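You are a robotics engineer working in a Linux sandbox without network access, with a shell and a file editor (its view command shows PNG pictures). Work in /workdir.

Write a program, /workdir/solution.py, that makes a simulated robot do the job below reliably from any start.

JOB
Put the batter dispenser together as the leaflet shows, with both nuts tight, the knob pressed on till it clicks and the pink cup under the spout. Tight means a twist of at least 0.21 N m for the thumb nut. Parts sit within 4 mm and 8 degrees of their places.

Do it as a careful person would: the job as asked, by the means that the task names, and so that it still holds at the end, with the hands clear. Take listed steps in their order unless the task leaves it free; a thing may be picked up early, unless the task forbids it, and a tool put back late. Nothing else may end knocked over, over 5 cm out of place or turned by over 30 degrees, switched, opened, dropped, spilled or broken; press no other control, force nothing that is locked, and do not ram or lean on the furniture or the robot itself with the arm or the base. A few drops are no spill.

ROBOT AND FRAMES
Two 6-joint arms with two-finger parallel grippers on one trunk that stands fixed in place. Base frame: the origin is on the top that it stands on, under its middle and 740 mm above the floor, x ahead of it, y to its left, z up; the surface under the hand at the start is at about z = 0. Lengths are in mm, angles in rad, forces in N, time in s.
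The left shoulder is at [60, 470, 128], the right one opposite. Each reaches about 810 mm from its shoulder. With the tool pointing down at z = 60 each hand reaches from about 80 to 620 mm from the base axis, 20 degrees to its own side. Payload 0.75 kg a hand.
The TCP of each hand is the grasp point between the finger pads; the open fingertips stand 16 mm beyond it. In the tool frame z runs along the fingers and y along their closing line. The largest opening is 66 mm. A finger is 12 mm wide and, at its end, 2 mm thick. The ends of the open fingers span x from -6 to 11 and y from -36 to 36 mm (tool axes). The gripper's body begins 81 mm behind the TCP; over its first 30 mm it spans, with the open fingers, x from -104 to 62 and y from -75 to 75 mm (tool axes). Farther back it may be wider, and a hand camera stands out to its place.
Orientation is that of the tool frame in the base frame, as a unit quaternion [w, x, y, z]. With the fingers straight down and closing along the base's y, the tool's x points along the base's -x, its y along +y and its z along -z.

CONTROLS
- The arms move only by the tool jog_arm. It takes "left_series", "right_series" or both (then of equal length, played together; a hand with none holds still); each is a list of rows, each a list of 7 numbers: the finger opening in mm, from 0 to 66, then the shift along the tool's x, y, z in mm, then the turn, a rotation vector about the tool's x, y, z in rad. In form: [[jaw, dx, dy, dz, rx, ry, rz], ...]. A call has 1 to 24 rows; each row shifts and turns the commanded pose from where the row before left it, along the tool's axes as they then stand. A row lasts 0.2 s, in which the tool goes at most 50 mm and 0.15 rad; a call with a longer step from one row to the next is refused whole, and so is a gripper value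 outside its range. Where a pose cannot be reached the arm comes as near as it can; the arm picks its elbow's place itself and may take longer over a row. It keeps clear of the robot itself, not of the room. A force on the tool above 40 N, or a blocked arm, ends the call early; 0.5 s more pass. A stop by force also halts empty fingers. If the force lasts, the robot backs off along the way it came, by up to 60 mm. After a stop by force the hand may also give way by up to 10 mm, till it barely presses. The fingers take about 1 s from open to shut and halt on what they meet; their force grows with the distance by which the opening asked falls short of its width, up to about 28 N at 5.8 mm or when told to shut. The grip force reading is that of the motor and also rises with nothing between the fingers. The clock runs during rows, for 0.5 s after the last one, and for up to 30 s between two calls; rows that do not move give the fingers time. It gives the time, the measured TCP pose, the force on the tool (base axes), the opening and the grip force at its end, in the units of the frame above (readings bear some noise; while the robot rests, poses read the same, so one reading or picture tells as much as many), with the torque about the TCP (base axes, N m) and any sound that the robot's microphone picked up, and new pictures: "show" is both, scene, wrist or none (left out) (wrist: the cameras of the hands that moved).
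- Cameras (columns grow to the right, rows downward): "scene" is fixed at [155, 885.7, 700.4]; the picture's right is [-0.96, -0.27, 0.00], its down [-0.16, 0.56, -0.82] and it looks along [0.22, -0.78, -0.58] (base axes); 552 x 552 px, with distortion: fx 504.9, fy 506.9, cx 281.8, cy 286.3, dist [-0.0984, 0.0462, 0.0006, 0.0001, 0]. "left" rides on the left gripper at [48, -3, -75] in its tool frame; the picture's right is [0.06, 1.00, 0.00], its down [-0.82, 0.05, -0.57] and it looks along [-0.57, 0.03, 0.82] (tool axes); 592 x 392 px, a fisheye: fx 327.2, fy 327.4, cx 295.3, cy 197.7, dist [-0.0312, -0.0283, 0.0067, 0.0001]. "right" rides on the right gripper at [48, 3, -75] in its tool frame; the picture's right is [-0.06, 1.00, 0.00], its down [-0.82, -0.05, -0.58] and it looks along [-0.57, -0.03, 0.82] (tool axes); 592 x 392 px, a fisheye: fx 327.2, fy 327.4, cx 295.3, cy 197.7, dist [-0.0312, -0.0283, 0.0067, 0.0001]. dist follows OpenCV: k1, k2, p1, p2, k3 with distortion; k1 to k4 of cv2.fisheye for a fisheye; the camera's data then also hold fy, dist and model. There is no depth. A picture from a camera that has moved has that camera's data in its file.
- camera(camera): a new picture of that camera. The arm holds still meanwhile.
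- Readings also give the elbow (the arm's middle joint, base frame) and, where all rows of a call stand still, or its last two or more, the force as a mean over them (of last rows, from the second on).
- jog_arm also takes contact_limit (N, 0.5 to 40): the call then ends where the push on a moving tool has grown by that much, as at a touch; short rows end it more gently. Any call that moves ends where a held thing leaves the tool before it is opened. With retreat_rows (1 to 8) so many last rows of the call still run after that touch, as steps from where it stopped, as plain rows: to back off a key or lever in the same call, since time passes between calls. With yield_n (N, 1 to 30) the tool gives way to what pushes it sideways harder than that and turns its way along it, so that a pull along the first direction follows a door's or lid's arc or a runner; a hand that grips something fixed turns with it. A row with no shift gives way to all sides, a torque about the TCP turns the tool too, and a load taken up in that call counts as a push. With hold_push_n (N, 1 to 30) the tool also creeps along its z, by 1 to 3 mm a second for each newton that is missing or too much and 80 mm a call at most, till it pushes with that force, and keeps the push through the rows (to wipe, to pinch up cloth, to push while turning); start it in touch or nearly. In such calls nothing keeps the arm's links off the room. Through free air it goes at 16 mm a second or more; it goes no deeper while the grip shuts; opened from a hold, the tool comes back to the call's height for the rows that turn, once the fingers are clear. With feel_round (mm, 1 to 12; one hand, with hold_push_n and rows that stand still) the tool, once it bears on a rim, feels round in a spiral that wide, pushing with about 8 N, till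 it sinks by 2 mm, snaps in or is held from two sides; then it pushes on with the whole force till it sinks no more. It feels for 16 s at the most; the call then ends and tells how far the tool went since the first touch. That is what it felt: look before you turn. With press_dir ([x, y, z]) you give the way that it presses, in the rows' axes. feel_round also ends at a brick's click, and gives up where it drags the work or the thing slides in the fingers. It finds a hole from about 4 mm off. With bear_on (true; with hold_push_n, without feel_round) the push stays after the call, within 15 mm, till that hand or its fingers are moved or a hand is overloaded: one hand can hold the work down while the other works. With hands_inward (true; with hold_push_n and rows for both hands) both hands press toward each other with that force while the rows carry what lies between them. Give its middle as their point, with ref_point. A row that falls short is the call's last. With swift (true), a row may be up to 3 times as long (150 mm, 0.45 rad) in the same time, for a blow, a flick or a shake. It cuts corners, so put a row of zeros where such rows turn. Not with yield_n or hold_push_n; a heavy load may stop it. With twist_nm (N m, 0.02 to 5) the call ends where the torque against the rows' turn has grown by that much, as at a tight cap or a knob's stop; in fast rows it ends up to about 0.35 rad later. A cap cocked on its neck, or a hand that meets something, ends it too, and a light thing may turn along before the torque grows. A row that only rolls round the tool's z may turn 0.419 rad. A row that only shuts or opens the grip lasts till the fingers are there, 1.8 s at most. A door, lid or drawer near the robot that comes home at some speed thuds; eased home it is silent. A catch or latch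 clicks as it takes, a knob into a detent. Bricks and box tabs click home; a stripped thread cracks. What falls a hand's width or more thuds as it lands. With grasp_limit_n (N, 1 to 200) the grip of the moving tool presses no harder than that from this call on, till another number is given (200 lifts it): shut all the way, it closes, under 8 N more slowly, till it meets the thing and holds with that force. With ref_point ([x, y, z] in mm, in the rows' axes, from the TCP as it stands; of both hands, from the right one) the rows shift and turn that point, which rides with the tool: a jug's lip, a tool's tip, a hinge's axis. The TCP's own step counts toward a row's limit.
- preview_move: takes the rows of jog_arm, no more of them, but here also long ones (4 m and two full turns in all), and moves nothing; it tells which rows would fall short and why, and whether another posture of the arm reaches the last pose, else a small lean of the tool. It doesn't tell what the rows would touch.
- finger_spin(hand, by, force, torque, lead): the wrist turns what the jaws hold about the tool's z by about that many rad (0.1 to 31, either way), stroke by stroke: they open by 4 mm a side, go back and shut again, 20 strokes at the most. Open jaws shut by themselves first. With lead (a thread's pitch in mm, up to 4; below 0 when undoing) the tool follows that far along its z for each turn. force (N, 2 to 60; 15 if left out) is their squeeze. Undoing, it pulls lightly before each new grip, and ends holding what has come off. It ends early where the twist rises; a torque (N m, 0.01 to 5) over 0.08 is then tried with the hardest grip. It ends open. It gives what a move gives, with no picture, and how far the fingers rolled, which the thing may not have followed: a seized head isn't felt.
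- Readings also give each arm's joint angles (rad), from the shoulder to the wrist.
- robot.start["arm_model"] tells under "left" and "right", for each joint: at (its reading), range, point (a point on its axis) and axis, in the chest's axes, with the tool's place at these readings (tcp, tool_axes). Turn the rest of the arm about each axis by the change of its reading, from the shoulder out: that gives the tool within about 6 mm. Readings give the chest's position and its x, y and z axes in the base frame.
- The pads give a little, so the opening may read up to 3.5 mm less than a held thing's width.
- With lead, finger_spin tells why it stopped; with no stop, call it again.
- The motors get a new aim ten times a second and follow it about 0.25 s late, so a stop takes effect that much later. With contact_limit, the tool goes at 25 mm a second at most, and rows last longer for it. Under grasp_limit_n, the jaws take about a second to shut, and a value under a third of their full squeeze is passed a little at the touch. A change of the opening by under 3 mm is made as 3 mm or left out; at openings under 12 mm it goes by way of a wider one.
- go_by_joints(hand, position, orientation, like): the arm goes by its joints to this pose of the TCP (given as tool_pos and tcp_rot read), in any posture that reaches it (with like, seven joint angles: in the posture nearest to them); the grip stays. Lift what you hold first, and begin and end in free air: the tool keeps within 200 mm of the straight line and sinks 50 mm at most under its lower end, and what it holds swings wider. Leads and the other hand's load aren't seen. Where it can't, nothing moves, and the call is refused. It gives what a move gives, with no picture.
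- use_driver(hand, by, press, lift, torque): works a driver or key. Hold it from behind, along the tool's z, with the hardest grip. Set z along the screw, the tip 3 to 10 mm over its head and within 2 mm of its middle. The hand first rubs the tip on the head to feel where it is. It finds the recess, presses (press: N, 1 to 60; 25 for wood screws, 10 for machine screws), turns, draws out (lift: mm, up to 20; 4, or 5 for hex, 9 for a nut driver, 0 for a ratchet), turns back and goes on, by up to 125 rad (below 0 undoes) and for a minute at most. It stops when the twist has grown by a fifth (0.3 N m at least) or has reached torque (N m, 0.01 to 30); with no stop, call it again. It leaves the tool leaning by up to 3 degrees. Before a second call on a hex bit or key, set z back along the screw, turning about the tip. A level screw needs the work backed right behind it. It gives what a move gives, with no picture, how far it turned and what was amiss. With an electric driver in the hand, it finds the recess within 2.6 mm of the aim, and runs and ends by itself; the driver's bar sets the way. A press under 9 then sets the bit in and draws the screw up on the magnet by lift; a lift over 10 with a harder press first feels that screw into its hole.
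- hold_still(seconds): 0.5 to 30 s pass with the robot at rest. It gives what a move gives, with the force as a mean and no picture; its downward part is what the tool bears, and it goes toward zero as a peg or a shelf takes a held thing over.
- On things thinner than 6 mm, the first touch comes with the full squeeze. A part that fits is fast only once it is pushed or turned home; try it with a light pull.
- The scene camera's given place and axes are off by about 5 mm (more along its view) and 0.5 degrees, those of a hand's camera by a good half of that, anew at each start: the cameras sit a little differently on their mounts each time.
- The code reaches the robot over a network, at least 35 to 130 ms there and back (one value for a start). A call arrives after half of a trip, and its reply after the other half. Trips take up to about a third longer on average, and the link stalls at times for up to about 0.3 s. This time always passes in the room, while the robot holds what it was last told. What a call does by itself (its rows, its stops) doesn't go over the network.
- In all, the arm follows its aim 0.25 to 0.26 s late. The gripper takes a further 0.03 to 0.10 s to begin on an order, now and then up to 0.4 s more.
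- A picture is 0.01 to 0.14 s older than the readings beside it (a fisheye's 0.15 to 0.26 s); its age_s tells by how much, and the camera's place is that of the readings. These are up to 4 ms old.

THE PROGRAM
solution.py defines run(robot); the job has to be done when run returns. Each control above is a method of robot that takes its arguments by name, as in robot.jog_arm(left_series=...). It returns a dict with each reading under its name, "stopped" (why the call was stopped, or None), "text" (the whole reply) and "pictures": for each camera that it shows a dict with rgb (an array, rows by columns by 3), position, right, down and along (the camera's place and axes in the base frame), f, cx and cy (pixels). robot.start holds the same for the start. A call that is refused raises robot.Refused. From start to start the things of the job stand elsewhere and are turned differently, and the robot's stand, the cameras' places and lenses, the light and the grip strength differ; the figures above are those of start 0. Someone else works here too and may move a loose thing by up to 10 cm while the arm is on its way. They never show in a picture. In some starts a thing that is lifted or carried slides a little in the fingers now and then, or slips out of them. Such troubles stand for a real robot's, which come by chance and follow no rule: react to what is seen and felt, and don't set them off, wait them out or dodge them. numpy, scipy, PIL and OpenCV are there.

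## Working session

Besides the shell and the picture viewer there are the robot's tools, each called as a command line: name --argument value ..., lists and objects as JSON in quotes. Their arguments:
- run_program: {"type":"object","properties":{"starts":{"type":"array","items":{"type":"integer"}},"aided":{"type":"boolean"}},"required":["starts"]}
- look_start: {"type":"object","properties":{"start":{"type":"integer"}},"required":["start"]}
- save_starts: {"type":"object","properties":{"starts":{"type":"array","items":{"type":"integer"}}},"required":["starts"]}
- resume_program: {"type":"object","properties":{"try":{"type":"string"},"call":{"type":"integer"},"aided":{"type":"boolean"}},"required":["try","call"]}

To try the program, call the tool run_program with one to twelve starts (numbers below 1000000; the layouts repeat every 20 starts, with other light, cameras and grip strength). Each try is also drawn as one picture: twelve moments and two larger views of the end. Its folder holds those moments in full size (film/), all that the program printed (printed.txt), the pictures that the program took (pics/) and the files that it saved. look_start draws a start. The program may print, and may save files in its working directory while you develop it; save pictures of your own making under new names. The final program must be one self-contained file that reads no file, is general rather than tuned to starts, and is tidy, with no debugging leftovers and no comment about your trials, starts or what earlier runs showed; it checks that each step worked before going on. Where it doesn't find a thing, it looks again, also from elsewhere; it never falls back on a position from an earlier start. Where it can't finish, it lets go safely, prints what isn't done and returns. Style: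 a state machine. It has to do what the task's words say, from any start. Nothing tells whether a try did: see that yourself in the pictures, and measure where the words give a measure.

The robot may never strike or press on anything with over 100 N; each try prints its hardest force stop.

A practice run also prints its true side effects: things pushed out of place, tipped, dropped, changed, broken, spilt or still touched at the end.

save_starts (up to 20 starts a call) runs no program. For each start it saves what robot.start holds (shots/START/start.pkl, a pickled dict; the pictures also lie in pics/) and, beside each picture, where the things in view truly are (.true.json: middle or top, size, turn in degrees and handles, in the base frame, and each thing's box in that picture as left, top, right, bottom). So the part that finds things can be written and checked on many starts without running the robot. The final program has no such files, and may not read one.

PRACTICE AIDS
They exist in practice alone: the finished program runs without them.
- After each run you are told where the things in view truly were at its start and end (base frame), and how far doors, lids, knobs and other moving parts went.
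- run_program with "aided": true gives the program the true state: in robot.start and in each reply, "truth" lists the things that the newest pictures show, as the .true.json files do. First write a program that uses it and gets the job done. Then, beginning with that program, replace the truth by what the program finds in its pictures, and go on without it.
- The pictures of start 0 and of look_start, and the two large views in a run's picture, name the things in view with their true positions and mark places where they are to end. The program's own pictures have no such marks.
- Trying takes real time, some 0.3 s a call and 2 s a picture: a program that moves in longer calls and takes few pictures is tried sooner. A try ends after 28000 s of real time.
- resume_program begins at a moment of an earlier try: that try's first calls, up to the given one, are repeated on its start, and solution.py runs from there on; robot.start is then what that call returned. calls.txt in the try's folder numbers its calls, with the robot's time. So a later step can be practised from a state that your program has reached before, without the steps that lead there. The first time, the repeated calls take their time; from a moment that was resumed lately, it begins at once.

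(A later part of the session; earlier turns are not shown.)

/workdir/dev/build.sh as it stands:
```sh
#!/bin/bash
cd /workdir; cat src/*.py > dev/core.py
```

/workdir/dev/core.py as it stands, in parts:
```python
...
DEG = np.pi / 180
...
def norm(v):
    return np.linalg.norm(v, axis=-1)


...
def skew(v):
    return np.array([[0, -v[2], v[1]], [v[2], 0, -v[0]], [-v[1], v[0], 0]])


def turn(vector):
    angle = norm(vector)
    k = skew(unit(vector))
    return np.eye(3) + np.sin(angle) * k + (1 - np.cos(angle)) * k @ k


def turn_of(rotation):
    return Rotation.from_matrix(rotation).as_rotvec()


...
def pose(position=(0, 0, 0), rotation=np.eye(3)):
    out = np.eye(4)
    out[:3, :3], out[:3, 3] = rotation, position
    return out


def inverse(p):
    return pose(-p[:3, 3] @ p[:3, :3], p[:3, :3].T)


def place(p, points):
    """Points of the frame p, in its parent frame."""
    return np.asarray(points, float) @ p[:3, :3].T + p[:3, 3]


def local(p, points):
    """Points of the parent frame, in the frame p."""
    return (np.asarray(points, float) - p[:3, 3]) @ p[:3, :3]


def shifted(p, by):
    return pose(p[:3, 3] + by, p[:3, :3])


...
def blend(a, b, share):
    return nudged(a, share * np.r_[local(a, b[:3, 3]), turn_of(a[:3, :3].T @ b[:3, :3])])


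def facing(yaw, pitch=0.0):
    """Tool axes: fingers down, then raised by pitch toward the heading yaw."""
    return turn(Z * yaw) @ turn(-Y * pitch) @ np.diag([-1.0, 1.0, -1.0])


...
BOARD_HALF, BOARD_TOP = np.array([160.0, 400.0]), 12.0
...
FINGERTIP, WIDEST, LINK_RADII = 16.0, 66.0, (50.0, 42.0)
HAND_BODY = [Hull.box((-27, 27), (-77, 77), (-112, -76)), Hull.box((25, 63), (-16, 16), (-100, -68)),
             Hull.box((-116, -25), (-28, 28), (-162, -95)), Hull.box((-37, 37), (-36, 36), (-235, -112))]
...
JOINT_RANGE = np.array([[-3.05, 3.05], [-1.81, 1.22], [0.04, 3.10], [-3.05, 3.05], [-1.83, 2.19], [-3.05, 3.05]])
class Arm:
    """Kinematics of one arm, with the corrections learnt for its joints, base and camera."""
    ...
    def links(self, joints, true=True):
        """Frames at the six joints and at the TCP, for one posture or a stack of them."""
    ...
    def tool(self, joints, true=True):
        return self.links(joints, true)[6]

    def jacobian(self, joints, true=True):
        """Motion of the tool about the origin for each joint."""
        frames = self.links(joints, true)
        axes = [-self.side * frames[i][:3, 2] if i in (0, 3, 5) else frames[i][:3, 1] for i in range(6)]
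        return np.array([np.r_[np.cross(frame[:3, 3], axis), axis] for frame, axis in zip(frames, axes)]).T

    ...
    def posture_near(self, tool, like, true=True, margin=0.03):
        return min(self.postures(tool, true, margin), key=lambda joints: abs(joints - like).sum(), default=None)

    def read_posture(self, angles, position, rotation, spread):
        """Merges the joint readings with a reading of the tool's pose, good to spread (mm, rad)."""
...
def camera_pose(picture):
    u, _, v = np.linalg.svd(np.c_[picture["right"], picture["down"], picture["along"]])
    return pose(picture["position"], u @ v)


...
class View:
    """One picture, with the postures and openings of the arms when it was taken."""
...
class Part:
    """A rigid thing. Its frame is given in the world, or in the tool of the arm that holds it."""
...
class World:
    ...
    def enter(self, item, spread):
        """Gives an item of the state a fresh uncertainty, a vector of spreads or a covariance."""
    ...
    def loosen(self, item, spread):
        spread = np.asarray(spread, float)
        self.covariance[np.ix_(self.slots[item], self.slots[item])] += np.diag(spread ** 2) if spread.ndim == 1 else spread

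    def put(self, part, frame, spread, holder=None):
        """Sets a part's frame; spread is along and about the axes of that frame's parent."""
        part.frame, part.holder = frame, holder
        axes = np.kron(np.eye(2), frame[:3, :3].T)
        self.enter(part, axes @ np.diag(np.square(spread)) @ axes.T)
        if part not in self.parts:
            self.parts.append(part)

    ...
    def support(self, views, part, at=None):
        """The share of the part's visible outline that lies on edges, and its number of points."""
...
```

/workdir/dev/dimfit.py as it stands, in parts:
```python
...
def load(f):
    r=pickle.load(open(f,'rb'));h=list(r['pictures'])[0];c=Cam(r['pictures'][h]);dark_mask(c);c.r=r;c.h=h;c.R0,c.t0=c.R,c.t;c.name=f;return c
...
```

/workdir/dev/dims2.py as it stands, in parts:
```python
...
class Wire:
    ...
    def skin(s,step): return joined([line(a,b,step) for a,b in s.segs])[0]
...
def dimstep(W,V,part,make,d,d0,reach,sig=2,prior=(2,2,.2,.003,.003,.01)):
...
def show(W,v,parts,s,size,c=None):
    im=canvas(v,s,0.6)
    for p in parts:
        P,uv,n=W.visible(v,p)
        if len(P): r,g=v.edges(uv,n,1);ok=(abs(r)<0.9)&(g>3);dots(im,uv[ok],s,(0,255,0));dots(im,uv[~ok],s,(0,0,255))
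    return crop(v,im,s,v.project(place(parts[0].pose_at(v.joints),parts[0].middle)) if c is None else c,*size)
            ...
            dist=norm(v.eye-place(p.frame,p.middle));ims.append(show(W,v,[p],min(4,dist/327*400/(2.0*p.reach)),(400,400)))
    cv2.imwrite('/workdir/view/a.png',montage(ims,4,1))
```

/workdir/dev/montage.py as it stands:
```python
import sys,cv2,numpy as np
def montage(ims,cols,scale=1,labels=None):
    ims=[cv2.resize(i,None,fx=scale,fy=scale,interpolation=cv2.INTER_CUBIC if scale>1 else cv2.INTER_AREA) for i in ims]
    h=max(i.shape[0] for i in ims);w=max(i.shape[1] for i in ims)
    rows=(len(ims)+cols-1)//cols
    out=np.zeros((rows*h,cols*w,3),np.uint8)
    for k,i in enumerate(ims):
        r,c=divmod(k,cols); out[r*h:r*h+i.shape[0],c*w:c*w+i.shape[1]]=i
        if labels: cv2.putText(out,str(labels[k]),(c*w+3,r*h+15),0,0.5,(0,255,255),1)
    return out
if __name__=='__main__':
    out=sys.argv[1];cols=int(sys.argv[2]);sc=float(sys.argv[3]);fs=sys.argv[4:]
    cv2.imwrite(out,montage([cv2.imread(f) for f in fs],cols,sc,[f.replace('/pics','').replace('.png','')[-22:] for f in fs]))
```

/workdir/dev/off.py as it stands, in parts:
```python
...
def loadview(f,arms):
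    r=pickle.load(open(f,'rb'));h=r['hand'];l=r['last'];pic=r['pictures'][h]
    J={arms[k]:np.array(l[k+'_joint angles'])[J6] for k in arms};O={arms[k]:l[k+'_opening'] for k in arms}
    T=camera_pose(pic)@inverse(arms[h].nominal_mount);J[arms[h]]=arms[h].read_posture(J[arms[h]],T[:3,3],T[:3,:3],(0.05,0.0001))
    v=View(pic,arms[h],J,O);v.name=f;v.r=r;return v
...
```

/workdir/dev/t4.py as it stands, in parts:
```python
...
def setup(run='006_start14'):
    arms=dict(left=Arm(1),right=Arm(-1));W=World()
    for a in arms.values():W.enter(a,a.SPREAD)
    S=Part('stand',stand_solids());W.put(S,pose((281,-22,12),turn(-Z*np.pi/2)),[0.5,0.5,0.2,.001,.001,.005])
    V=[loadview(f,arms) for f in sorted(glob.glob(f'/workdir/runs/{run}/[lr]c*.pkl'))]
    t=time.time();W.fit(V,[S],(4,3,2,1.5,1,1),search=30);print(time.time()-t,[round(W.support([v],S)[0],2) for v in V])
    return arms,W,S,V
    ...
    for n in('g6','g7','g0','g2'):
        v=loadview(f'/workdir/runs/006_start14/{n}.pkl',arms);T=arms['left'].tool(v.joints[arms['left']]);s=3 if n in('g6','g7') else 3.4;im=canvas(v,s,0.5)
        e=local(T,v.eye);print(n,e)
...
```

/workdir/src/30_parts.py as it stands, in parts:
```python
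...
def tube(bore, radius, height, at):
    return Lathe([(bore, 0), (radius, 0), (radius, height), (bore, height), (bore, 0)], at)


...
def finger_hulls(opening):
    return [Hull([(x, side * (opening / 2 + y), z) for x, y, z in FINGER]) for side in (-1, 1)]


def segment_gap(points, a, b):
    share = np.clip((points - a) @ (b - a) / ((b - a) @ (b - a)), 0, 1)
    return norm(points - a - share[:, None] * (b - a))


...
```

run_program --starts '[14,6,16]' --aided true

```text
start 14: the program ran to its end; ended at 191 s after 96 calls; force stops 0; side effects: none; picture: runs/007_start14/film.png
truly, at the start (base frame, mm): dispenser stand middle [281.0, -22.0, 103.0], turned -90.0 degrees; small pink cup middle [408.0, -90.0, 27.0], turned -168.0 degrees; funnel yoke middle [301.0, 263.0, 28.0], turned 0.0 degrees; batter funnel middle [450.0, -338.0, 80.0], turned -39.0 degrees; valve rod middle [416.0, -207.0, 105.0], turned -90.0 degrees; valve spring middle [411.0, 16.0, 26.0], turned 103.0 degrees; funnel lid middle [229.0, -250.0, 27.0], turned 28.0 degrees; thumb nut middle [119.0, 159.0, 9.0], turned 144.0 degrees; thumb nut middle [396.0, 153.0, 21.0], turned 5.0 degrees; valve knob middle [349.0, 146.0, 25.0], turned -170.0 degrees; dispenser board middle [316.0, -22.0, 20.0], turned -90.0 degrees; dispenser leaflet middle [594.0, 285.0, 133.0], turned -89.0 degrees
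truly, at the end (base frame, mm): dispenser stand middle [281.0, -22.0, 103.0], turned -90.0 degrees; small pink cup middle [408.0, -90.0, 27.0], turned -168.0 degrees; funnel yoke middle [301.0, 263.0, 28.0], turned 0.0 degrees; batter funnel middle [450.0, -338.0, 80.0], turned -39.0 degrees; valve rod middle [416.0, -207.0, 105.0], turned -90.0 degrees; valve spring middle [411.0, 16.0, 26.0], turned 103.0 degrees; funnel lid middle [229.0, -250.0, 27.0], turned 28.0 degrees; thumb nut middle [119.0, 159.0, 9.0], turned 144.0 degrees; thumb nut middle [396.0, 153.0, 21.0], turned 5.0 degrees; valve knob middle [349.0, 146.0, 25.0], turned -170.0 degrees; steamer cloth middle [423.0, -585.0, 27.0], its own corners [[345.0, -532.0, 3.0], [312.0, -637.0, 2.0], [456.0, -656.0, 0.0], [450.0, -447.0, 47.0]], 25% lying open
time_s: 2.8 | left_tool_pos: [261.9, 246.4, 323.5] | left_tcp_rot: [0.215, 0.378, 0.896, -0.091] | left_wrist_force: [1.7, -2.4, 2.3] | left_ft_torque: [0.09, 0.09, 0.02] | left_opening: 66.0 | left_grip_force: 0 2.8
time_s: 95.8 | left_tool_pos: [232.3, 418.8, 323.3] | left_tcp_rot: [0.184, 0.192, 0.963, -0.041] | left_wrist_force: [2.0, 0.6, -2.1] | left_ft_torque: [-0.02, -0.07, 0.03] | left_opening: 66.0 | left_grip_force 95.8

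start 6: the program ran to its end; ended at 193 s after 96 calls; force stops 0; side effects: none; picture: runs/007_start6/film.png
truly, at the start (base frame, mm): dispenser stand middle [319.0, 50.0, 103.0], turned 12.0 degrees; small pink cup middle [303.0, -168.0, 27.0], turned 78.0 degrees; funnel yoke middle [351.0, 313.0, 28.0], turned 0.0 degrees; batter funnel middle [431.0, -323.0, 80.0], turned 96.0 degrees; valve rod middle [466.0, -157.0, 105.0], turned -90.0 degrees; valve spring middle [232.0, -98.0, 26.0], turned 164.0 degrees; funnel lid middle [220.0, -314.0, 27.0], turned 121.0 degrees; thumb nut middle [164.0, 225.0, 9.0], turned 115.0 degrees; thumb nut middle [435.0, 213.0, 21.0], turned 11.0 degrees; valve knob middle [509.0, 201.0, 25.0], turned 94.0 degrees; dispenser board middle [366.0, 28.0, 20.0], turned -90.0 degrees
truly, at the end (base frame, mm): dispenser stand middle [319.0, 50.0, 103.0], turned 12.0 degrees; small pink cup middle [303.0, -168.0, 27.0], turned 78.0 degrees; funnel yoke middle [351.0, 313.0, 28.0], turned 0.0 degrees; batter funnel middle [431.0, -323.0, 80.0], turned 96.0 degrees; valve rod middle [466.0, -157.0, 105.0], turned -90.0 degrees; valve spring middle [232.0, -98.0, 26.0], turned 164.0 degrees; funnel lid middle [220.0, -314.0, 27.0], turned 121.0 degrees; thumb nut middle [164.0, 225.0, 9.0], turned 115.0 degrees; thumb nut middle [435.0, 213.0, 21.0], turned 11.0 degrees; valve knob middle [509.0, 201.0, 25.0], turned 94.0 degrees; steamer cloth middle [473.0, -535.0, 27.0], its own corners [[395.0, -482.0, 3.0], [362.0, -587.0, 2.0], [506.0, -606.0, 0.0], [500.0, -397.0, 47.0]], 25% lying open; purple puto pack middle [146.0, -685.0, 23.0], turned 3.0 degrees
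time_s: 2.6 | left_tool_pos: [261.8, 246.4, 324.2] | left_tcp_rot: [0.215, 0.378, 0.896, -0.092] | left_wrist_force: [1.8, -3.5, 4.1] | left_ft_torque: [0.09, 0.06, -0.02] | left_opening: 66.0 | left_grip_force:  2.6
time_s: 97.2 | left_tool_pos: [232.4, 420.0, 324.6] | left_tcp_rot: [0.183, 0.192, 0.963, -0.042] | left_wrist_force: [1.3, -0.3, -1.5] | left_ft_torque: [-0.05, -0.15, 0.01] | left_opening: 66.0 | left_grip_forc 97.2

start 16: the program ran to its end; ended at 194 s after 96 calls; force stops 0; side effects: none; picture: runs/007_start16/film.png
truly, at the start (base frame, mm): dispenser stand middle [377.0, -48.0, 103.0], turned -178.0 degrees; small pink cup middle [207.0, -163.0, 27.0], turned 22.0 degrees; funnel yoke middle [351.0, 313.0, 28.0], turned 0.0 degrees; batter funnel middle [470.0, -262.0, 80.0], turned -164.0 degrees; valve rod middle [466.0, -157.0, 105.0], turned -90.0 degrees; valve spring middle [536.0, -133.0, 14.0], turned -39.0 degrees; funnel lid middle [262.0, -321.0, 27.0], turned 88.0 degrees; thumb nut middle [232.0, 86.0, 21.0], turned -140.0 degrees; thumb nut middle [493.0, 255.0, 21.0], turned -86.0 degrees; valve knob middle [455.0, 146.0, 25.0], turned 31.0 degrees; dispenser board middle [366.0, 28.0, 20.0], turned -90.0 degrees; dispenser leaflet middle [638.0, 328.0, 133.0], turned -90.0 degrees
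truly, at the end (base frame, mm): dispenser stand middle [377.0, -48.0, 103.0], turned -178.0 degrees; small pink cup middle [207.0, -163.0, 27.0], turned 22.0 degrees; funnel yoke middle [351.0, 313.0, 28.0], turned 0.0 degrees; batter funnel middle [470.0, -262.0, 80.0], turned -164.0 degrees; valve rod middle [466.0, -157.0, 105.0], turned -90.0 degrees; valve spring middle [536.0, -133.0, 14.0], turned -39.0 degrees; funnel lid middle [262.0, -321.0, 27.0], turned 88.0 degrees; thumb nut middle [232.0, 86.0, 21.0], turned -140.0 degrees; thumb nut middle [493.0, 255.0, 21.0], turned -86.0 degrees; valve knob middle [455.0, 146.0, 25.0], turned 31.0 degrees; steamer cloth middle [473.0, -535.0, 27.0], its own corners [[395.0, -482.0, 3.0], [362.0, -587.0, 2.0], [506.0, -606.0, 0.0], [500.0, -397.0, 47.0]], 25% lying open; purple puto pack middle [146.0, -685.0, 23.0], turned 3.0 degrees
time_s: 2.8 | left_tool_pos: [262.4, 247.2, 323.9] | left_tcp_rot: [0.217, 0.378, 0.896, -0.091] | left_wrist_force: [1.4, -2.4, 3.1] | left_ft_torque: [0.12, 0.06, 0.03] | left_opening: 66.1 | left_grip_force: 0 2.8
time_s: 97.8 | left_tool_pos: [231.1, 418.6, 324.7] | left_tcp_rot: [0.185, 0.195, 0.962, -0.041] | left_wrist_force: [0.8, -0.4, -2.2] | left_ft_torque: [-0.09, -0.07, -0.01] | left_opening: 66.1 | left_grip_for 97.8
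```

```bash
cd /workdir/dev; cat > ident.py <<'E'
from off import *
for st in(14,6,16):
  D=pickle.load(open(f'/workdir/runs/007_start{st}/ident.pkl','rb'))
  for h,side in(('left',1),('right',-1)):
    K=Arm(side);L=D[h][:-1];lag=[];sg=[];G=[];TAU=[]
    for prev,(cq,q,p,R,F,M) in zip(L,L[1:]):
        q=K.read_posture(q,p,R,(0.1,0.002));lag.append(cq-q);sg.append(np.sign(cq-prev[0]))
        J=K.jacobian(q,False);fr=K.links(q,False);T=fr[6]
        w=lambda P:J.T@np.r_[Z,np.cross(P,Z)]/1000   # torque per N of lift
        g1=w(place(T,[0,0,-120]));g2=w(fr[3][:3,3]);g2[3:]=0;g3=w(fr[2][:3,3]);g3[2:]=0
        G.append([g1,g2,g3]);TAU.append(J.T@np.r_[F,np.cross(p,F)+M*1000]/1000)
    lag,sg,G,TAU=map(np.array,(lag,sg,G,TAU));print(st,h)
    for j in range(6):
        A=np.c_[sg[:,j],G[:,0,j],sg[:,j]*abs(G[:,0,j])] if j else sg[:,:1]
        x=np.linalg.lstsq(A,lag[:,j]*1000,rcond=None)[0];res=lag[:,j]*1000-A@x
        B=np.c_[lag[:,j],G[:,0,j],G[:,1,j],G[:,2,j]];y=np.linalg.lstsq(B,TAU[:,j],rcond=None)[0]
        print('  j',j,'play,sag,loadplay',x,'rms %.1f'%res.std(),'| K,g',y,'rms %.3f'%(TAU[:,j]-B@y).std())
E
python3 ident.py
```

```text
14 left
  j 0 play,sag,loadplay [0.8] rms 9.8 | K,g [7.65 0.   0.   0.  ] rms 0.453
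  j 1 play,sag,loadplay [ 2.98 42.77 38.72] rms 2.3 | K,g [-16.89  -0.59   0.56  -0.92] rms 0.376
  j 2 play,sag,loadplay [ 3.26 19.38 11.1 ] rms 2.5 | K,g [-140.01    3.38   -0.8     0.  ] rms 0.389
  j 3 play,sag,loadplay [  9.12 103.36 -85.83] rms 8.6 | K,g [-2.09  0.06  0.    0.  ] rms 0.275
  j 4 play,sag,loadplay [  5.74  46.72 -90.36] rms 3.4 | K,g [-17.44  -0.49   0.     0.  ] rms 0.710
  j 5 play,sag,loadplay [4.76 0.   0.  ] rms 9.0 | K,g [-0.16 -0.    0.    0.  ] rms 0.022
14 right
  j 0 play,sag,loadplay [3.78] rms 2.3 | K,g [-16.61   0.     0.     0.  ] rms 0.670
  j 1 play,sag,loadplay [ 6.   47.78 29.1 ] rms 3.5 | K,g [-21.67   2.6   -1.99   0.43] rms 0.527
  j 2 play,sag,loadplay [ 1.02 19.44 17.35] rms 5.4 | K,g [-97.37  -0.57   2.76   0.  ] rms 0.743
  j 3 play,sag,loadplay [  2.98 111.03  15.22] rms 4.0 | K,g [ 0.55 -0.48  0.    0.  ] rms 0.284
  j 4 play,sag,loadplay [ 3.15 68.77 45.35] rms 3.1 | K,g [-24.29  -6.09   0.     0.  ] rms 0.996
  j 5 play,sag,loadplay [4.15 0.   0.  ] rms 4.9 | K,g [-1.08  0.    0.    0.  ] rms 0.028
6 left
  j 0 play,sag,loadplay [2.43] rms 9.7 | K,g [5.38 0.   0.   0.  ] rms 0.482
  j 1 play,sag,loadplay [ 4.36 45.84 33.4 ] rms 4.0 | K,g [-17.38  -0.91   0.84  -0.86] rms 0.418
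  j 2 play,sag,loadplay [ 18.66  16.37 -32.27] rms 5.7 | K,g [-87.84  -0.58   2.07   0.  ] rms 0.750
  j 3 play,sag,loadplay [  6.74 107.53 -36.91] rms 7.1 | K,g [ 4.97 -1.06  0.    0.  ] rms 0.308
  j 4 play,sag,loadplay [  6.6   20.91 -73.31] rms 5.9 | K,g [-15.33  -1.31   0.     0.  ] rms 0.777
  j 5 play,sag,loadplay [4.85 0.   0.  ] rms 7.4 | K,g [-0.84  0.    0.    0.  ] rms 0.024
6 right
  j 0 play,sag,loadplay [1.84] rms 4.2 | K,g [-13.19   0.     0.     0.  ] rms 0.790
  j 1 play,sag,loadplay [-6.75 47.49 55.58] rms 5.5 | K,g [-7.53  0.25 -0.07 -0.3 ] rms 0.563
  j 2 play,sag,loadplay [ 3.89 18.88  9.78] rms 8.3 | K,g [-81.44  -0.86   2.55   0.  ] rms 1.007
  j 3 play,sag,loadplay [ 3.84 91.85  9.57] rms 5.3 | K,g [ 0.58 -0.83  0.    0.  ] rms 0.315
  j 4 play,sag,loadplay [  3.69 133.13 -16.67] rms 5.3 | K,g [  1.29 -11.97   0.     0.  ] rms 1.093
  j 5 play,sag,loadplay [4.87 0.   0.  ] rms 5.7 | K,g [-0.37  0.    0.    0.  ] rms 0.029
16 left
  j 0 play,sag,loadplay [1.] rms 13.2 | K,g [0.95 0.   0.   0.  ] rms 0.489
  j 1 play,sag,loadplay [ 2.39 43.77 35.23] rms 3.2 | K,g [-17.05   0.3   -0.25  -0.28] rms 0.395
  j 2 play,sag,loadplay [ 3.69 18.75 12.36] rms 3.2 | K,g [-129.15    3.73   -1.68    0.  ] rms 0.571
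  j 3 play,sag,loadplay [  10.21  128.7  -119.86] rms 11.5 | K,g [ 3.15 -1.62  0.    0.  ] rms 0.318
  j 4 play,sag,loadplay [  6.29 -23.44 -52.5 ] rms 4.8 | K,g [-24.3   -3.29   0.     0.  ] rms 0.754
  j 5 play,sag,loadplay [4.15 0.   0.  ] rms 9.8 | K,g [ 0.11 -0.    0.    0.  ] rms 0.026
16 right
  j 0 play,sag,loadplay [2.22] rms 2.4 | K,g [-6.45  0.    0.    0.  ] rms 0.702
  j 1 play,sag,loadplay [ 2.36 46.68 36.53] rms 2.7 | K,g [-18.83   2.24  -1.77   0.42] rms 0.481
  j 2 play,sag,loadplay [ 2.89 22.14 13.53] rms 3.9 | K,g [-106.07    3.18   -0.76    0.  ] rms 0.648
  j 3 play,sag,loadplay [  5.78 102.6  -25.82] rms 4.2 | K,g [-3.13 -0.61  0.    0.  ] rms 0.255
  j 4 play,sag,loadplay [ 2.57  0.11 76.77] rms 2.6 | K,g [-15.59  -4.8    0.     0.  ] rms 0.988
  j 5 play,sag,loadplay [3.83 0.   0.  ] rms 4.5 | K,g [-1.5  0.   0.   0. ] rms 0.026
```

```bash
cd /workdir/dev; python3 - <<'E'
from off import *
np.set_printoptions(precision=1,suppress=True,linewidth=200)
D=pickle.load(open(f'/workdir/runs/007_start14/ident.pkl','rb'));K=Arm(1);L=D['left']
for prev,(cq,q,p,R,F,M) in list(zip(L,L[1:]))[:44:2]:
    q=K.read_posture(q,p,R,(0.1,0.002));T=K.tool(cq,False);J=K.jacobian(q,False)
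    print(((cq-q)*1000).round().astype(int),np.sign(cq-prev[0]).astype(int),T[:3,3]-p,F,(J.T@np.r_[F,np.cross(p,F)+M*1000]/1000).round(2).tolist(),q[2:5])
E
grep -v "^ *[0-9]*[.:]* *jog_arm" ../runs/007_start14/calls.txt | head; sed -n 3,5p ../runs/007_start14/calls.txt | cut -c1-300
```

```text
[ -5 -21   0   9   6  -5] [-1 -1  1  1  1 -1] [-3.8  1.6  6.2] [ 2.5 -2.8  1.1] [-0.11, 0.18, -0.91, 0.29, -0.82, -0.0] [1.8 0.6 1.8]
[  2   0 -14   9   4  -7] [ 1  1 -1  1  1 -1] [-1.2 -1.2  5. ] [-3.1  3.3 -3.6] [0.41, 0.29, 1.28, -0.35, 0.72, 0.05] [1.3 0.7 1.9]
[  4  -2 -16   1   6  -2] [ 1  1 -1 -1  1 -1] [-1.3 -0.8  4.9] [-5.   4.7 -4. ] [0.72, 0.35, 1.65, -0.19, 1.2, -0.0] [1.1 0.6 1.9]
[ -2 -32   0  -1   5  -3] [-1 -1  1 -1  1 -1] [-4.7  3.8 10.7] [ 4.6 -3.2  2. ] [-0.11, 0.07, -1.45, 0.17, -1.17, 0.0] [1.4 0.2 1.9]
[  2   0 -14   7  -5   8] [ 1  1 -1  1 -1  1] [ 1.2 -2.7  6.7] [-3.4  1.9 -2.6] [0.37, 0.48, 1.56, -0.34, 1.01, 0.01] [1.6 0.6 1.3]
[  2 -24   0   3  -7   7] [-1 -1  1  1 -1  1] [-4.  -1.   8.1] [ 3.6 -0.5  2.7] [-0.21, 0.06, -1.2, 0.25, -0.72, 0.0] [1.8 0.6 1.3]
[  7 -22  -8  10  -4  -7] [ 1 -1 -1  1  1 -1] [-7.3 -0.8 10.8] [ 1.2  0.2 -2.7] [-0.39, 0.99, 0.9, -0.51, -0.11, 0.0] [1.8 1.  1.3]
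[  3   1 -14  13  -2  -8] [ 1  1 -1  1 -1 -1] [-1.4 -2.1  7.1] [-2.9  3.1 -1.9] [0.71, -0.08, 1.06, -0.28, 0.99, 0.0] [1.4 1.  1.2]
[ -3 -27   3  12   5   1] [-1 -1  1  1  1  1] [-5.5  2.6  8. ] [ 2.8 -3.1  1. ] [-0.48, 0.5, -0.71, 0.33, -0.89, 0.02] [1.9 1.2 1.7]
[ -3   4 -15   0  -2   8] [-1  1 -1 -1 -1  1] [1.7 1.  5.3] [-3.7  0.1 -2.1] [0.66, -0.44, 0.84, -0.2, 0.81, -0.01] [1.9 1.2 1. ]
[ -2 -17   1  11   6   0] [-1 -1  1  1  1 -1] [-6.4 -1.   5.2] [ 3.  -0.7  2.1] [-0.48, 0.48, -0.57, 0.32, -0.74, 0.03] [2.  1.5 1.5]
[ -2 -23   4   5   8  -1] [ 1 -1  1 -1  1  1] [-6.7  1.9  4.5] [ 3.9 -1.6  1.3] [-0.8, 0.74, -0.58, 0.4, -0.93, 0.01] [2.1 1.4 1.7]
[  1 -26  -9   3  -4  -2] [ 1 -1 -1 -1 -1  1] [-4.9  0.2 10.3] [ 1.   0.3 -0.5] [-0.17, 0.45, 0.19, -0.19, -0.02, -0.01] [1.6 0.6 1.7]
[  4  -2 -12   7  -5  -1] [ 1  1 -1  1 -1 -1] [-1.4 -1.4  6.5] [-2.9  2.4 -2.2] [0.4, -0.26, 0.89, -0.31, 0.92, 0.04] [1.5 1.1 1.3]
[  6 -27   4   0  -7   8] [ 1 -1  1 -1 -1  1] [-5.5  1.1  6.5] [ 4.7 -1.3  2.6] [-1.02, 0.24, -1.3, 0.4, -0.88, 0.01] [1.9 1.  1.5]
[  4 -24  -8  -8  -1   1] [-1 -1 -1 -1  1 -1] [-5.   3.7  8.8] [-0.6 -0.5 -3.7] [0.22, 0.81, 1.04, 0.11, 0.13, -0.02] [1.4 0.1 1.9]
[ -2 -19 -11  -1  -9   1] [-1 -1 -1  1 -1  1] [-3.9  1.5 11. ] [ 0.3  0.2 -1. ] [-0.06, 0.48, 0.52, -0.0, 0.22, -0.01] [ 1.7 -0.1  1.3]
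[ -4   2 -13   8   4 -11] [ 1  1 -1  1  1 -1] [ 0.4 -0.5  3.2] [-2.   0.2 -4.2] [0.07, 0.29, 1.18, -0.09, 0.35, 0.01] [1.5 0.2 1.9]
[-62  -8   2  61   8 -57] [ 1 -1  1  1 -1 -1] [-1.6  0.6  2.3] [1.  1.7 3.6] [-0.34, -0.38, -1.28, -0.2, -0.58, -0.01] [1.9 0.3 1.2]
[ -7   7   0  21  -3 -18] [-1  1  1  1 -1  1] [ 2.3  1.7 -0.8] [0.  1.3 1.6] [-0.29, -0.45, -0.68, 0.07, -0.17, 0.01] [2.3 0.9 0.5]
[ -2   3 -15   7   3   0] [-1  1 -1  1  1  1] [1.2 0.  5.7] [-1.7 -1.5 -2.9] [0.58, 0.4, 1.16, -0.31, 0.52, -0.04] [1.8 1.  1.1]
[-4 -8 -3  3 10 -5] [ 1 -1  1 -1  1 -1] [-2.8 -0.8  1.9] [2.5 0.8 2.4] [-0.61, 0.22, -0.86, 0.35, -0.73, 0.01] [2.3 1.1 1.6]
1 1.0 s hold_still
2 2.8 s go_by_joints
3 4.5 s jog_arm
4 6.3 s jog_arm
5 8.2 s jog_arm
6 10.6 s jog_arm
7 12.4 s jog_arm
8 14.4 s jog_arm
9 16.5 s jog_arm
10 18.6 s jog_arm
3 4.5 s jog_arm
4 6.3 s jog_arm
5 8.2 s jog_arm
```

```bash
cd /workdir/dev; cat > ident.py <<'E'
from off import *
np.set_printoptions(precision=1,suppress=True,linewidth=200)
ALL=[]
for st in(14,6,16):
  D=pickle.load(open(f'/workdir/runs/007_start{st}/ident.pkl','rb'))
  for h,side in(('left',1),('right',-1)):
    K=Arm(side);L=D[h][:-1];R_=[]
    for prev,(cq,q,p,R,F,M) in zip(L,L[1:]):
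        q=K.read_posture(q,p,R,(0.1,0.002));J=K.jacobian(q,False);fr=K.links(q,False);T=fr[6]
        if norm(fr[3][:2,3]-fr[0][:2,3])<150 or abs(cq-q)[[0,2,3,4,5]].max()>0.025 or abs(q[4])<0.5:continue
        g=J.T@np.r_[Z,np.cross(place(T,[0,0,-120]),Z)]/1000
        J=J.copy();J[:3]-=skew(T[:3,3])@J[3:];J[:3]/=1000
        R_.append((cq-q,np.sign(cq-prev[0]),g,J,F,M))
    lag,sg,G,J,F,M=map(np.array,zip(*R_));ALL+=R_
    s=''
    for j in range(6):
        A=np.c_[sg[:,j],G[:,j]] if j in(1,2,3,4) else sg[:,j:j+1]
        if j==1:A=np.c_[sg[:,j]*abs(G[:,j]),G[:,j]]
        x=np.linalg.lstsq(A,lag[:,j]*1000,rcond=None)[0];s+=' |%s %.1f'%(x,(lag[:,j]*1000-A@x).std())
    print(st,h,len(lag),s)
lag,sg,G,J,F,M=map(np.array,zip(*ALL))
for j in(1,2):
    A=np.c_[sg[:,j],sg[:,j]*abs(G[:,j]),G[:,j]];x=np.linalg.lstsq(A,lag[:,j]*1000,rcond=None)[0];print(j,x,(lag[:,j]*1000-A@x).std())
for name,mk in(('force only',lambda J:np.linalg.pinv(J[:3].T)),('three',lambda J:np.c_[np.linalg.inv(J[:3,:3].T),np.zeros((3,3))]),('full',lambda J:np.linalg.inv(J.T)[:3])):
    A=np.vstack([np.c_[-mk(j)*l,mk(j)*g] for j,l,g in zip(J,lag,G)]);x=np.linalg.lstsq(A,F.ravel(),rcond=None)[0];print(name,x,(F.ravel()-A@x).std(),F.std())
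E
python3 ident.py
```

```text
14 left 35  |[2.4] 2.5 |[48.2 44.5] 1.9 |[ 6.7 19. ] 2.5 |[ 4.1 89.2] 2.5 |[ 3.9 72.7] 2.5 |[4.] 3.7
14 right 41  |[3.6] 2.2 |[44.  49.2] 3.7 |[ 5.8 18.1] 4.4 |[  4.  108.8] 3.3 |[ 3.9 91.6] 3.0 |[3.5] 3.9
6 left 35  |[3.8] 4.5 |[47.9 47.3] 4.4 |[ 8.7 17. ] 6.2 |[ 4.1 92.9] 3.6 |[ 5.  59.3] 4.5 |[4.3] 5.1
6 right 38  |[2.5] 3.5 |[36.4 44.4] 5.3 |[ 5.6 19.2] 6.8 |[ 3.7 95.9] 4.2 |[  3.9 122.9] 4.8 |[4.8] 4.1
16 left 36  |[3.] 2.4 |[42.9 45.5] 2.8 |[ 7.5 18.1] 3.4 |[  2.8 108.2] 3.0 |[ 5.  42.8] 2.7 |[3.1] 3.3
16 right 40  |[2.] 1.9 |[42.2 47.8] 2.7 |[ 6.4 20.4] 3.0 |[  4.1 100.2] 4.1 |[ 4.2 37.9] 2.6 |[3.6] 4.6
1 [ 4.6 29.7 46.1] 3.742309852779138
2 [ 3.4 10.9 19. ] 4.797184204943459
force only [  4.2  42.  163.5  42.9  63.4   0.   -0.    1.1   3.8  -4.1  -6.7  -0. ] 1.9820947748678361 3.055051303846762
three [ 4.3 33.5 68.8 -0.   0.   0.   0.   1.1  1.   0.   0.   0. ] 2.062943347425732 3.055051303846762
full [ 27.9  47.4  46.3  18.  -19.5 -20.4  -0.    1.4   0.5  -1.1  -3.4   0. ] 1.73475108521786 3.055051303846762
```

```bash
cd /workdir
cat > src/70_hand.py <<'E'
# -------------------------------------------------------------------------- the hands

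SAG = np.array([0, 46, 19, 100, 70, 0]) * 1e-3
PLAY, PLAY_UNDER_LOAD = np.array([3, 4.6, 3.4, 4, 4, 4]) * 1e-3, np.array([0, 30, 11, 0, 0, 0]) * 1e-3
LEVERS = np.array([450, 500, 400, 150, 220, 110.0])


class Trouble(Exception):
    """A step did not work out and has to be tried anew."""


def travel(a, b):
    return norm((b - a) * LEVERS)


class Hand(Arm):
    """An arm with soft joints, whose command has to lead it by their sag and dead band."""

    def __init__(self, name, side):
        super().__init__(side)
        self.name, self.jaw, self.drift = name, WIDEST, np.zeros(6)
        self.joints = self.command = self.opening = self.force = None
        self.home = self.postures(pose((230, 400 * side, 340), facing(-0.4 * side, 0.3)))[0]

    def note(self, reply):
        angles = np.delete(reply[self.name + "_joint angles"], 2)
        rotation = Rotation.from_quat(np.roll(reply[self.name + "_tcp_rot"], -1)).as_matrix()
        self.joints = self.read_posture(angles, reply[self.name + "_tool_pos"], rotation, (0.1, 0.002))
        self.opening, self.force = reply[self.name + "_opening"], np.array(reply[self.name + "_wrist_force"])

    def now(self):
        return self.tool(self.joints)

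    def shoulder(self):
        return self.base[:3, 3]

    def friction(self, joints):
        """Sag and half the dead band of each joint."""
        weight = place(self.tool(joints, False), -120 * Z)
        load = self.jacobian(joints, False).T @ np.r_[Z, np.cross(weight, Z)] / 1000
        return SAG * load, PLAY + PLAY_UNDER_LOAD * abs(load)

    def slack(self):
        """Where each command lies in its joint's dead band."""
        return self.command - self.joints - self.friction(self.joints)[0] - self.drift

    def commands(self, path):
        """Two commands for each posture: one takes up the dead band, the next one moves."""
        out, command, here = [], self.command, self.joints
        for goal in path:
            sense = np.sign(goal - here) * (abs(goal - here) > 2e-4)
            (sag, play), (next_sag, next_play) = self.friction(here), self.friction(goal)
            ready = command + sense * np.maximum(0.8 * play - sense * (command - here - sag - self.drift), 0)
            command = ready + goal - here + next_sag - sag + sense * (next_play - play)
            out, here = out + [ready, command], goal
        return out

    def learn(self, step, before):
        """A joint that has just moved freely has its command at the edge of its dead band."""
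        moved = np.sign(step) * (self.joints - before) > 1.5e-3
        self.drift += moved * (self.slack() - np.sign(step) * self.friction(self.joints)[1])

    def rows(self, commands):
        frames = self.tool(commands, False)
        steps = np.linalg.inv(frames[:-1]) @ frames[1:]
        return np.c_[np.full(len(steps), self.jaw), steps[:, :3, 3], turn_of(steps[:, :3, :3])]

    def posture_for(self, tool):
        joints = self.posture_near(tool, self.joints)
        if joints is None or abs(joints - self.joints).max() > 1.2:
            raise Trouble("a pose is out of reach")
        return joints

    def correction(self, tool, point, tilt):
        """The posture that puts a point of the tool in its place; the wrist rests while the tilt is fine."""
        if norm(turn_of(tool[:3, :3] @ self.now()[:3, :3].T)) > tilt:
            return self.posture_for(tool)
        joints = self.joints.copy()
        for _ in range(2):
            at, slope = place(self.tool(joints), point), self.jacobian(joints)[:, :3]
            joints[:3] += np.linalg.solve(slope[:3] - skew(at) @ slope[3:], place(tool, point) - at)
        return joints


class Rig:
    """Moves the hands and takes the pictures."""

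    def __init__(self, robot, world):
        self.robot, self.world = robot, world
        self.hands = self.left, self.right = Hand("left", 1), Hand("right", -1)
        self.note(robot.start)
        for hand in self.hands:
            hand.command = hand.joints
            world.enter(hand, hand.SPREAD)

    def other(self, hand):
        return self.right if hand is self.left else self.left

    def note(self, reply):
        self.text = reply["text"]
        for hand in self.hands:
            hand.note(reply)

    def postures(self):
        return {hand: hand.joints for hand in self.hands}

    def picture(self, hand):
        picture = self.robot.camera(camera=hand.name)["pictures"][hand.name]
        tool = camera_pose(picture) @ inverse(hand.nominal_mount)
        hand.joints = hand.read_posture(hand.joints, tool[:3, 3], tool[:3, :3], (0.05, 0.0001))
        self.world.loosen(hand, np.r_[np.full(6, 1e-4), np.zeros(12)])
        return View(picture, hand, self.postures(), {each: each.opening for each in self.hands})

    def play(self, tracks, stride=35.0, rest=1, **options):
        """Runs the hands' commands through their tracks of joint commands, in step with each other."""
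        dense = {hand: [hand.command] for hand in tracks}
        for goals in zip(*tracks.values()):
            lines = {hand: np.linspace(dense[hand][-1], goal, 9) for hand, goal in zip(tracks, goals)}
            rows = np.vstack([hand.rows(commands) for hand, commands in lines.items()])
            count = int(8.5 * max(norm(rows[:, 1:4]).max() / stride, norm(rows[:, 4:]).max() / 0.12)) + 1
            for hand, commands in lines.items():
                dense[hand].extend(np.linspace(commands[0], commands[-1], count + 1)[1:])
        dense = {hand: np.array(commands + commands[-1:] * rest) for hand, commands in dense.items()}
        for first in range(0, max(map(len, dense.values())) - 1, 24):
            parts = {hand: commands[first:first + 25] for hand, commands in dense.items()}
            reply = self.robot.jog_arm(**{hand.name + "_series": hand.rows(part).tolist() for hand, part in parts.items()}, **options)
            self.note(reply)
            for hand, part in parts.items():
                hand.command = hand.posture_near(hand.tool(part[-1], False), hand.joints, False, -1)
            if reply["stopped"] or any(travel(hand.command, hand.joints) > 120 for hand in tracks):
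                self.resync(*tracks)
                raise Trouble("a move was stopped: %s" % reply["stopped"])

    def resync(self, *hands):
        for hand in hands:
            hand.command, hand.drift = hand.joints, np.zeros(6)

    def move(self, paths, stride=35.0, free=True):
        """Takes the hands along their paths of postures, which have the same length."""
        before = {hand: ([hand.joints] + list(path))[-2] for hand, path in paths.items()}
        self.play({hand: hand.commands(path) for hand, path in paths.items()}, stride)
        for hand, path in paths.items():
            if free:
                hand.learn(path[-1] - before[hand], before[hand])

    def settle(self, hand, tool, point=0 * Z, tolerance=0.8, tilt=0.02, tries=8, free=True):
        """Creeps up on a near pose; returns the distance that is left."""
        for left in range(tries, -1, -1):
            miss = norm(place(tool, point) - place(hand.now(), point))
            leaning = norm(turn_of(tool[:3, :3] @ hand.now()[:3, :3].T)) > tilt
            if not left or (miss < tolerance and not leaning):
                return miss
            self.move({hand: [hand.correction(tool, point, tilt if left > tries // 2 else 3 * tilt)]}, 12, free)

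    def glide(self, hand, tool, stride=15.0, free=True):
        """Goes straight to a near pose."""
        start = hand.now()
        count = int(norm(tool[:3, 3] - start[:3, 3]) / 40) + 1
        self.move({hand: [hand.posture_for(blend(start, tool, (i + 1) / count)) for i in range(count)]}, stride, free)

    def set_jaws(self, hands, opening, force=200):
        for hand in hands:
            hand.jaw = opening
        self.play({hand: [hand.command] for hand in hands}, rest=6 if force < 20 else 4, grasp_limit_n=force)


E
cat > src/75_space.py <<'E'
# ------------------------------------------------------------------------- free space

ROOMY, CEILING = 50.0, 680.0
FIXTURES = np.vstack([tube(0, radius, height, (x, y, 0)).skin(20) for x, y, radius, height in
                      ((60, 470, 105, 25), (60, -470, 105, 25), (60, 470, 65, 120), (60, -470, 65, 120), (0, 0, 60, 90))]
                     + [place(pose(70 * Z, turn(-0.33 * Y)), tube(0, 45, 700, 0 * Z).skin(25))])
BOX_EDGES = HAND_BODY[2].skin(20)


def ground(board, points, edge=0.0):
    """Height to keep above: the board, the bare table, or the clutter and the wall beyond it."""
    x, y, _ = local(board.frame, points).T
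    on_board = (abs(x) < BOARD_HALF[0] + edge) & (abs(y) < BOARD_HALF[1] + edge)
    return np.where(x > 380, CEILING, np.where(y < -420, 90.0, BOARD_TOP * on_board))


def discomfort(joints):
    """Grows toward the joints' limits and the postures in which the arm moves badly."""
    ends = np.minimum(joints - JOINT_RANGE[:, 0], JOINT_RANGE[:, 1] - joints)
    near = np.r_[0.35 - ends, 0.75 - joints[2], joints[2] - 2.2, 0.6 - abs(joints[4])].clip(0)
    return 0.3 * abs(joints[3]) + 0.12 * abs(joints[5]) + 8 * near @ near


class Space:
    """What one arm, with its load, has to keep clear of."""

    def __init__(self, hand, board, obstacles, opening, load=None):
        self.hand, self.board, self.fingers = hand, board, finger_hulls(round(opening))
        points = np.vstack([FIXTURES] + obstacles)
        self.points = points[points[:, 2] > ground(board, points, -2) + 1.5]
        sparse = self.points[::5]
        self.sparse = sparse[norm(sparse[:, :2] - hand.shoulder()[:2]) > 110]
        self.corners = np.vstack([hull.corners for hull in self.fingers + HAND_BODY])
        self.spare = np.where(self.corners[:, 2] < -60, 5.0, 0.0)
        self.load = None if load is None else cKDTree(load)
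        if load is not None:
            self.corners = np.vstack([self.corners, load[::7]])
            self.spare = np.pad(self.spare, (0, len(load[::7])))
        self.low, self.high = self.corners.min(0) - ROOMY, self.corners.max(0) + ROOMY

    def gap(self, joints):
        """The least clearance in this posture, up to ROOMY."""
        frames = self.hand.links(joints)
        shoulder, elbow, wrist = [frame[:3, 3] for frame in frames[1:4]]
        corners, box = place(frames[6], self.corners), place(frames[6], BOX_EDGES)
        if norm((wrist - shoulder)[:2]) < 140 or segment_gap(box, elbow, wrist).min() < 30:
            return -ROOMY
        gaps = [ROOMY, (corners[:, 2] - ground(self.board, corners) - self.spare).min(), CEILING - max(corners[:, 2].max(), elbow[2]),
                segment_gap(corners, shoulder, elbow).min() - LINK_RADII[0],
                segment_gap(self.sparse, shoulder, elbow).min() - LINK_RADII[0],
                segment_gap(self.sparse, elbow, wrist).min() - LINK_RADII[1]]
        near = local(frames[6], self.points)
        near = near[((near > self.low) & (near < self.high)).all(1)]
        if len(near) and min(gaps) > 0:
            gaps += [hull.gap(near).min() for hull in self.fingers] + [hull.gap(near).min() - 5 for hull in HAND_BODY]
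            if self.load is not None:
                gaps.append(self.load.query(near, distance_upper_bound=ROOMY)[0].min() - 2)
        return min(gaps)

    def along(self, tools, margin, like=None):
        """Postures through the tool poses that keep the margin, or None."""
        path = []
        for tool in tools:
            options = self.hand.postures(tool, margin=0.08)
            joints = min(options, key=discomfort if like is None else functools.partial(travel, like), default=None)
            if joints is None or joints[2] < 0.35 or abs(joints[4]) < 0.25 or (path and abs(joints - like).max() > 0.6):
                return None
            path, like = path + [joints], joints
        return path if all(self.gap(joints) > margin for joints in path) else None

    def route(self, start, goal, margin=24.0):
        """Waypoints to the goal; the margin shrinks only toward ends that lie nearer to things."""
        ends = [(joints, self.gap(joints) - 1.5) for joints in (start, goal)]

        def spare(joints):
            return self.gap(joints) - min(margin, *(gap + 0.08 * travel(joints, end) for end, gap in ends))

        def passable(a, b):
            share, length = 0.0, travel(a, b) + 1e-6
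            while share < 1:
                room = spare(a + (b - a) * share)
                if room < 0:
                    return False
                share += max(room, 9) / length
            return True

        if passable(start, goal):
            return [goal]
        dice, nodes = np.random.default_rng(0), [start, goal, self.hand.home]
        for end, rise in itertools.product((start, goal), (40, 90, 160)):
            tool = self.hand.tool(end)
            ways = [self.hand.posture_near(shifted(tool, way * rise), end) for way in (Z, -tool[:3, 2])]
            nodes += [joints for joints in ways + [end - np.eye(6)[1] * rise / 400] if joints is not None]
        verdicts = {}
        for spread in (0.15, 0.3, 0.45):
            nodes += [start + (goal - start) * dice.random() + dice.normal([0, -spread, 0, 0, 0, 0], spread) for _ in range(24)]
            inside = [(joints > JOINT_RANGE[:, 0] + 0.1).all() and (joints < JOINT_RANGE[:, 1] - 0.1).all() for joints in nodes]
            usable = np.array([i < 2 or (inside[i] and spare(joints) >= 0) for i, joints in enumerate(nodes)])
            lengths = (travel(np.array(nodes)[:, None], np.array(nodes)) + 60) * np.outer(usable, usable)
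            for _ in range(150):
                for edge in [edge for edge, good in verdicts.items() if not good]:
                    lengths[edge] = 0
                before, chain = shortest_path(lengths, indices=0, return_predecessors=True)[1], [1]
                while chain[0] > 0:
                    chain.insert(0, before[chain[0]])
                if chain[0] < 0:
                    break
                for edge in zip(chain, chain[1:]):
                    if edge not in verdicts:
                        verdicts[edge] = passable(nodes[edge[0]], nodes[edge[1]])
                    if not verdicts[edge]:
                        break
                else:
                    return [nodes[i] for i in chain[1:]]
        return None


E
cd dev; ./build.sh; python3 - <<'E'
import sys;sys.path.insert(0,'/workdir/dev')
from dims2 import *
arms,W,S,V0=setup()
L=lambda n:loadview(f'/workdir/runs/006_start14/{n}.pkl',arms)
V=[L(n) for n in('f66','rc1','rc0','rc6','rod0','rod1','yoke1','knob1','lc1')]
# leaflet: front face, origin at the middle of its foot edge, z up the face
d0=dict(w=210,h=285);d=dict(d0)
make=lambda d:[Wire([((0,-d['w'],0),(0,d['w'],0)),((0,-d['w'],d['h']),(0,d['w'],d['h'])),((0,d['w'],0),(0,d['w'],d['h'])),((0,-d['w'],0),(0,-d['w'],d['h']))])]
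p=Part('leaf',make(d));W.put(p,pose((498,284,1),turn(Z*1*DEG)@turn(Y*22*DEG)),[3,3,2,.01,.05,.01])
for reach in(12,10,8,6,5,4,3,2,1.5,1.5,1.2,1,1,1): sd=dimstep(W,V,p,make,d,d0,reach,sig=5,prior=(3,3,1,.003,.03,.01))
print(p.frame[:3,3],turn_of(p.frame[:3,:3])/DEG,d,[round(float(W.support([v],p)[0]),2) for v in V],place(p.frame,[0,0,d['h']]))
cv2.imwrite('/workdir/view/a.png',montage([show(W,v,[p],1,(592,392),(296,196)) for v in V],3,1))
E
```

```text
0.9580178260803223 [np.float64(0.82), np.float64(0.91), np.float64(0.9), np.float64(0.88), np.float64(0.83), np.float64(0.82), np.float64(0.94), np.float64(0.87), np.float64(0.86), np.float64(0.9), np.float64(0.88), np.float64(0.8)]
[497.01 282.32   4.98] [ 0.02 28.69  1.12] {'w': np.float64(209.1476562275377), 'h': np.float64(292.62224831904734)} [0.97, 0.75, 0.99, 0.99, 0.0, 0.7, 0.99, 0.76, 0.9] [637.49 283.63 261.68]
```

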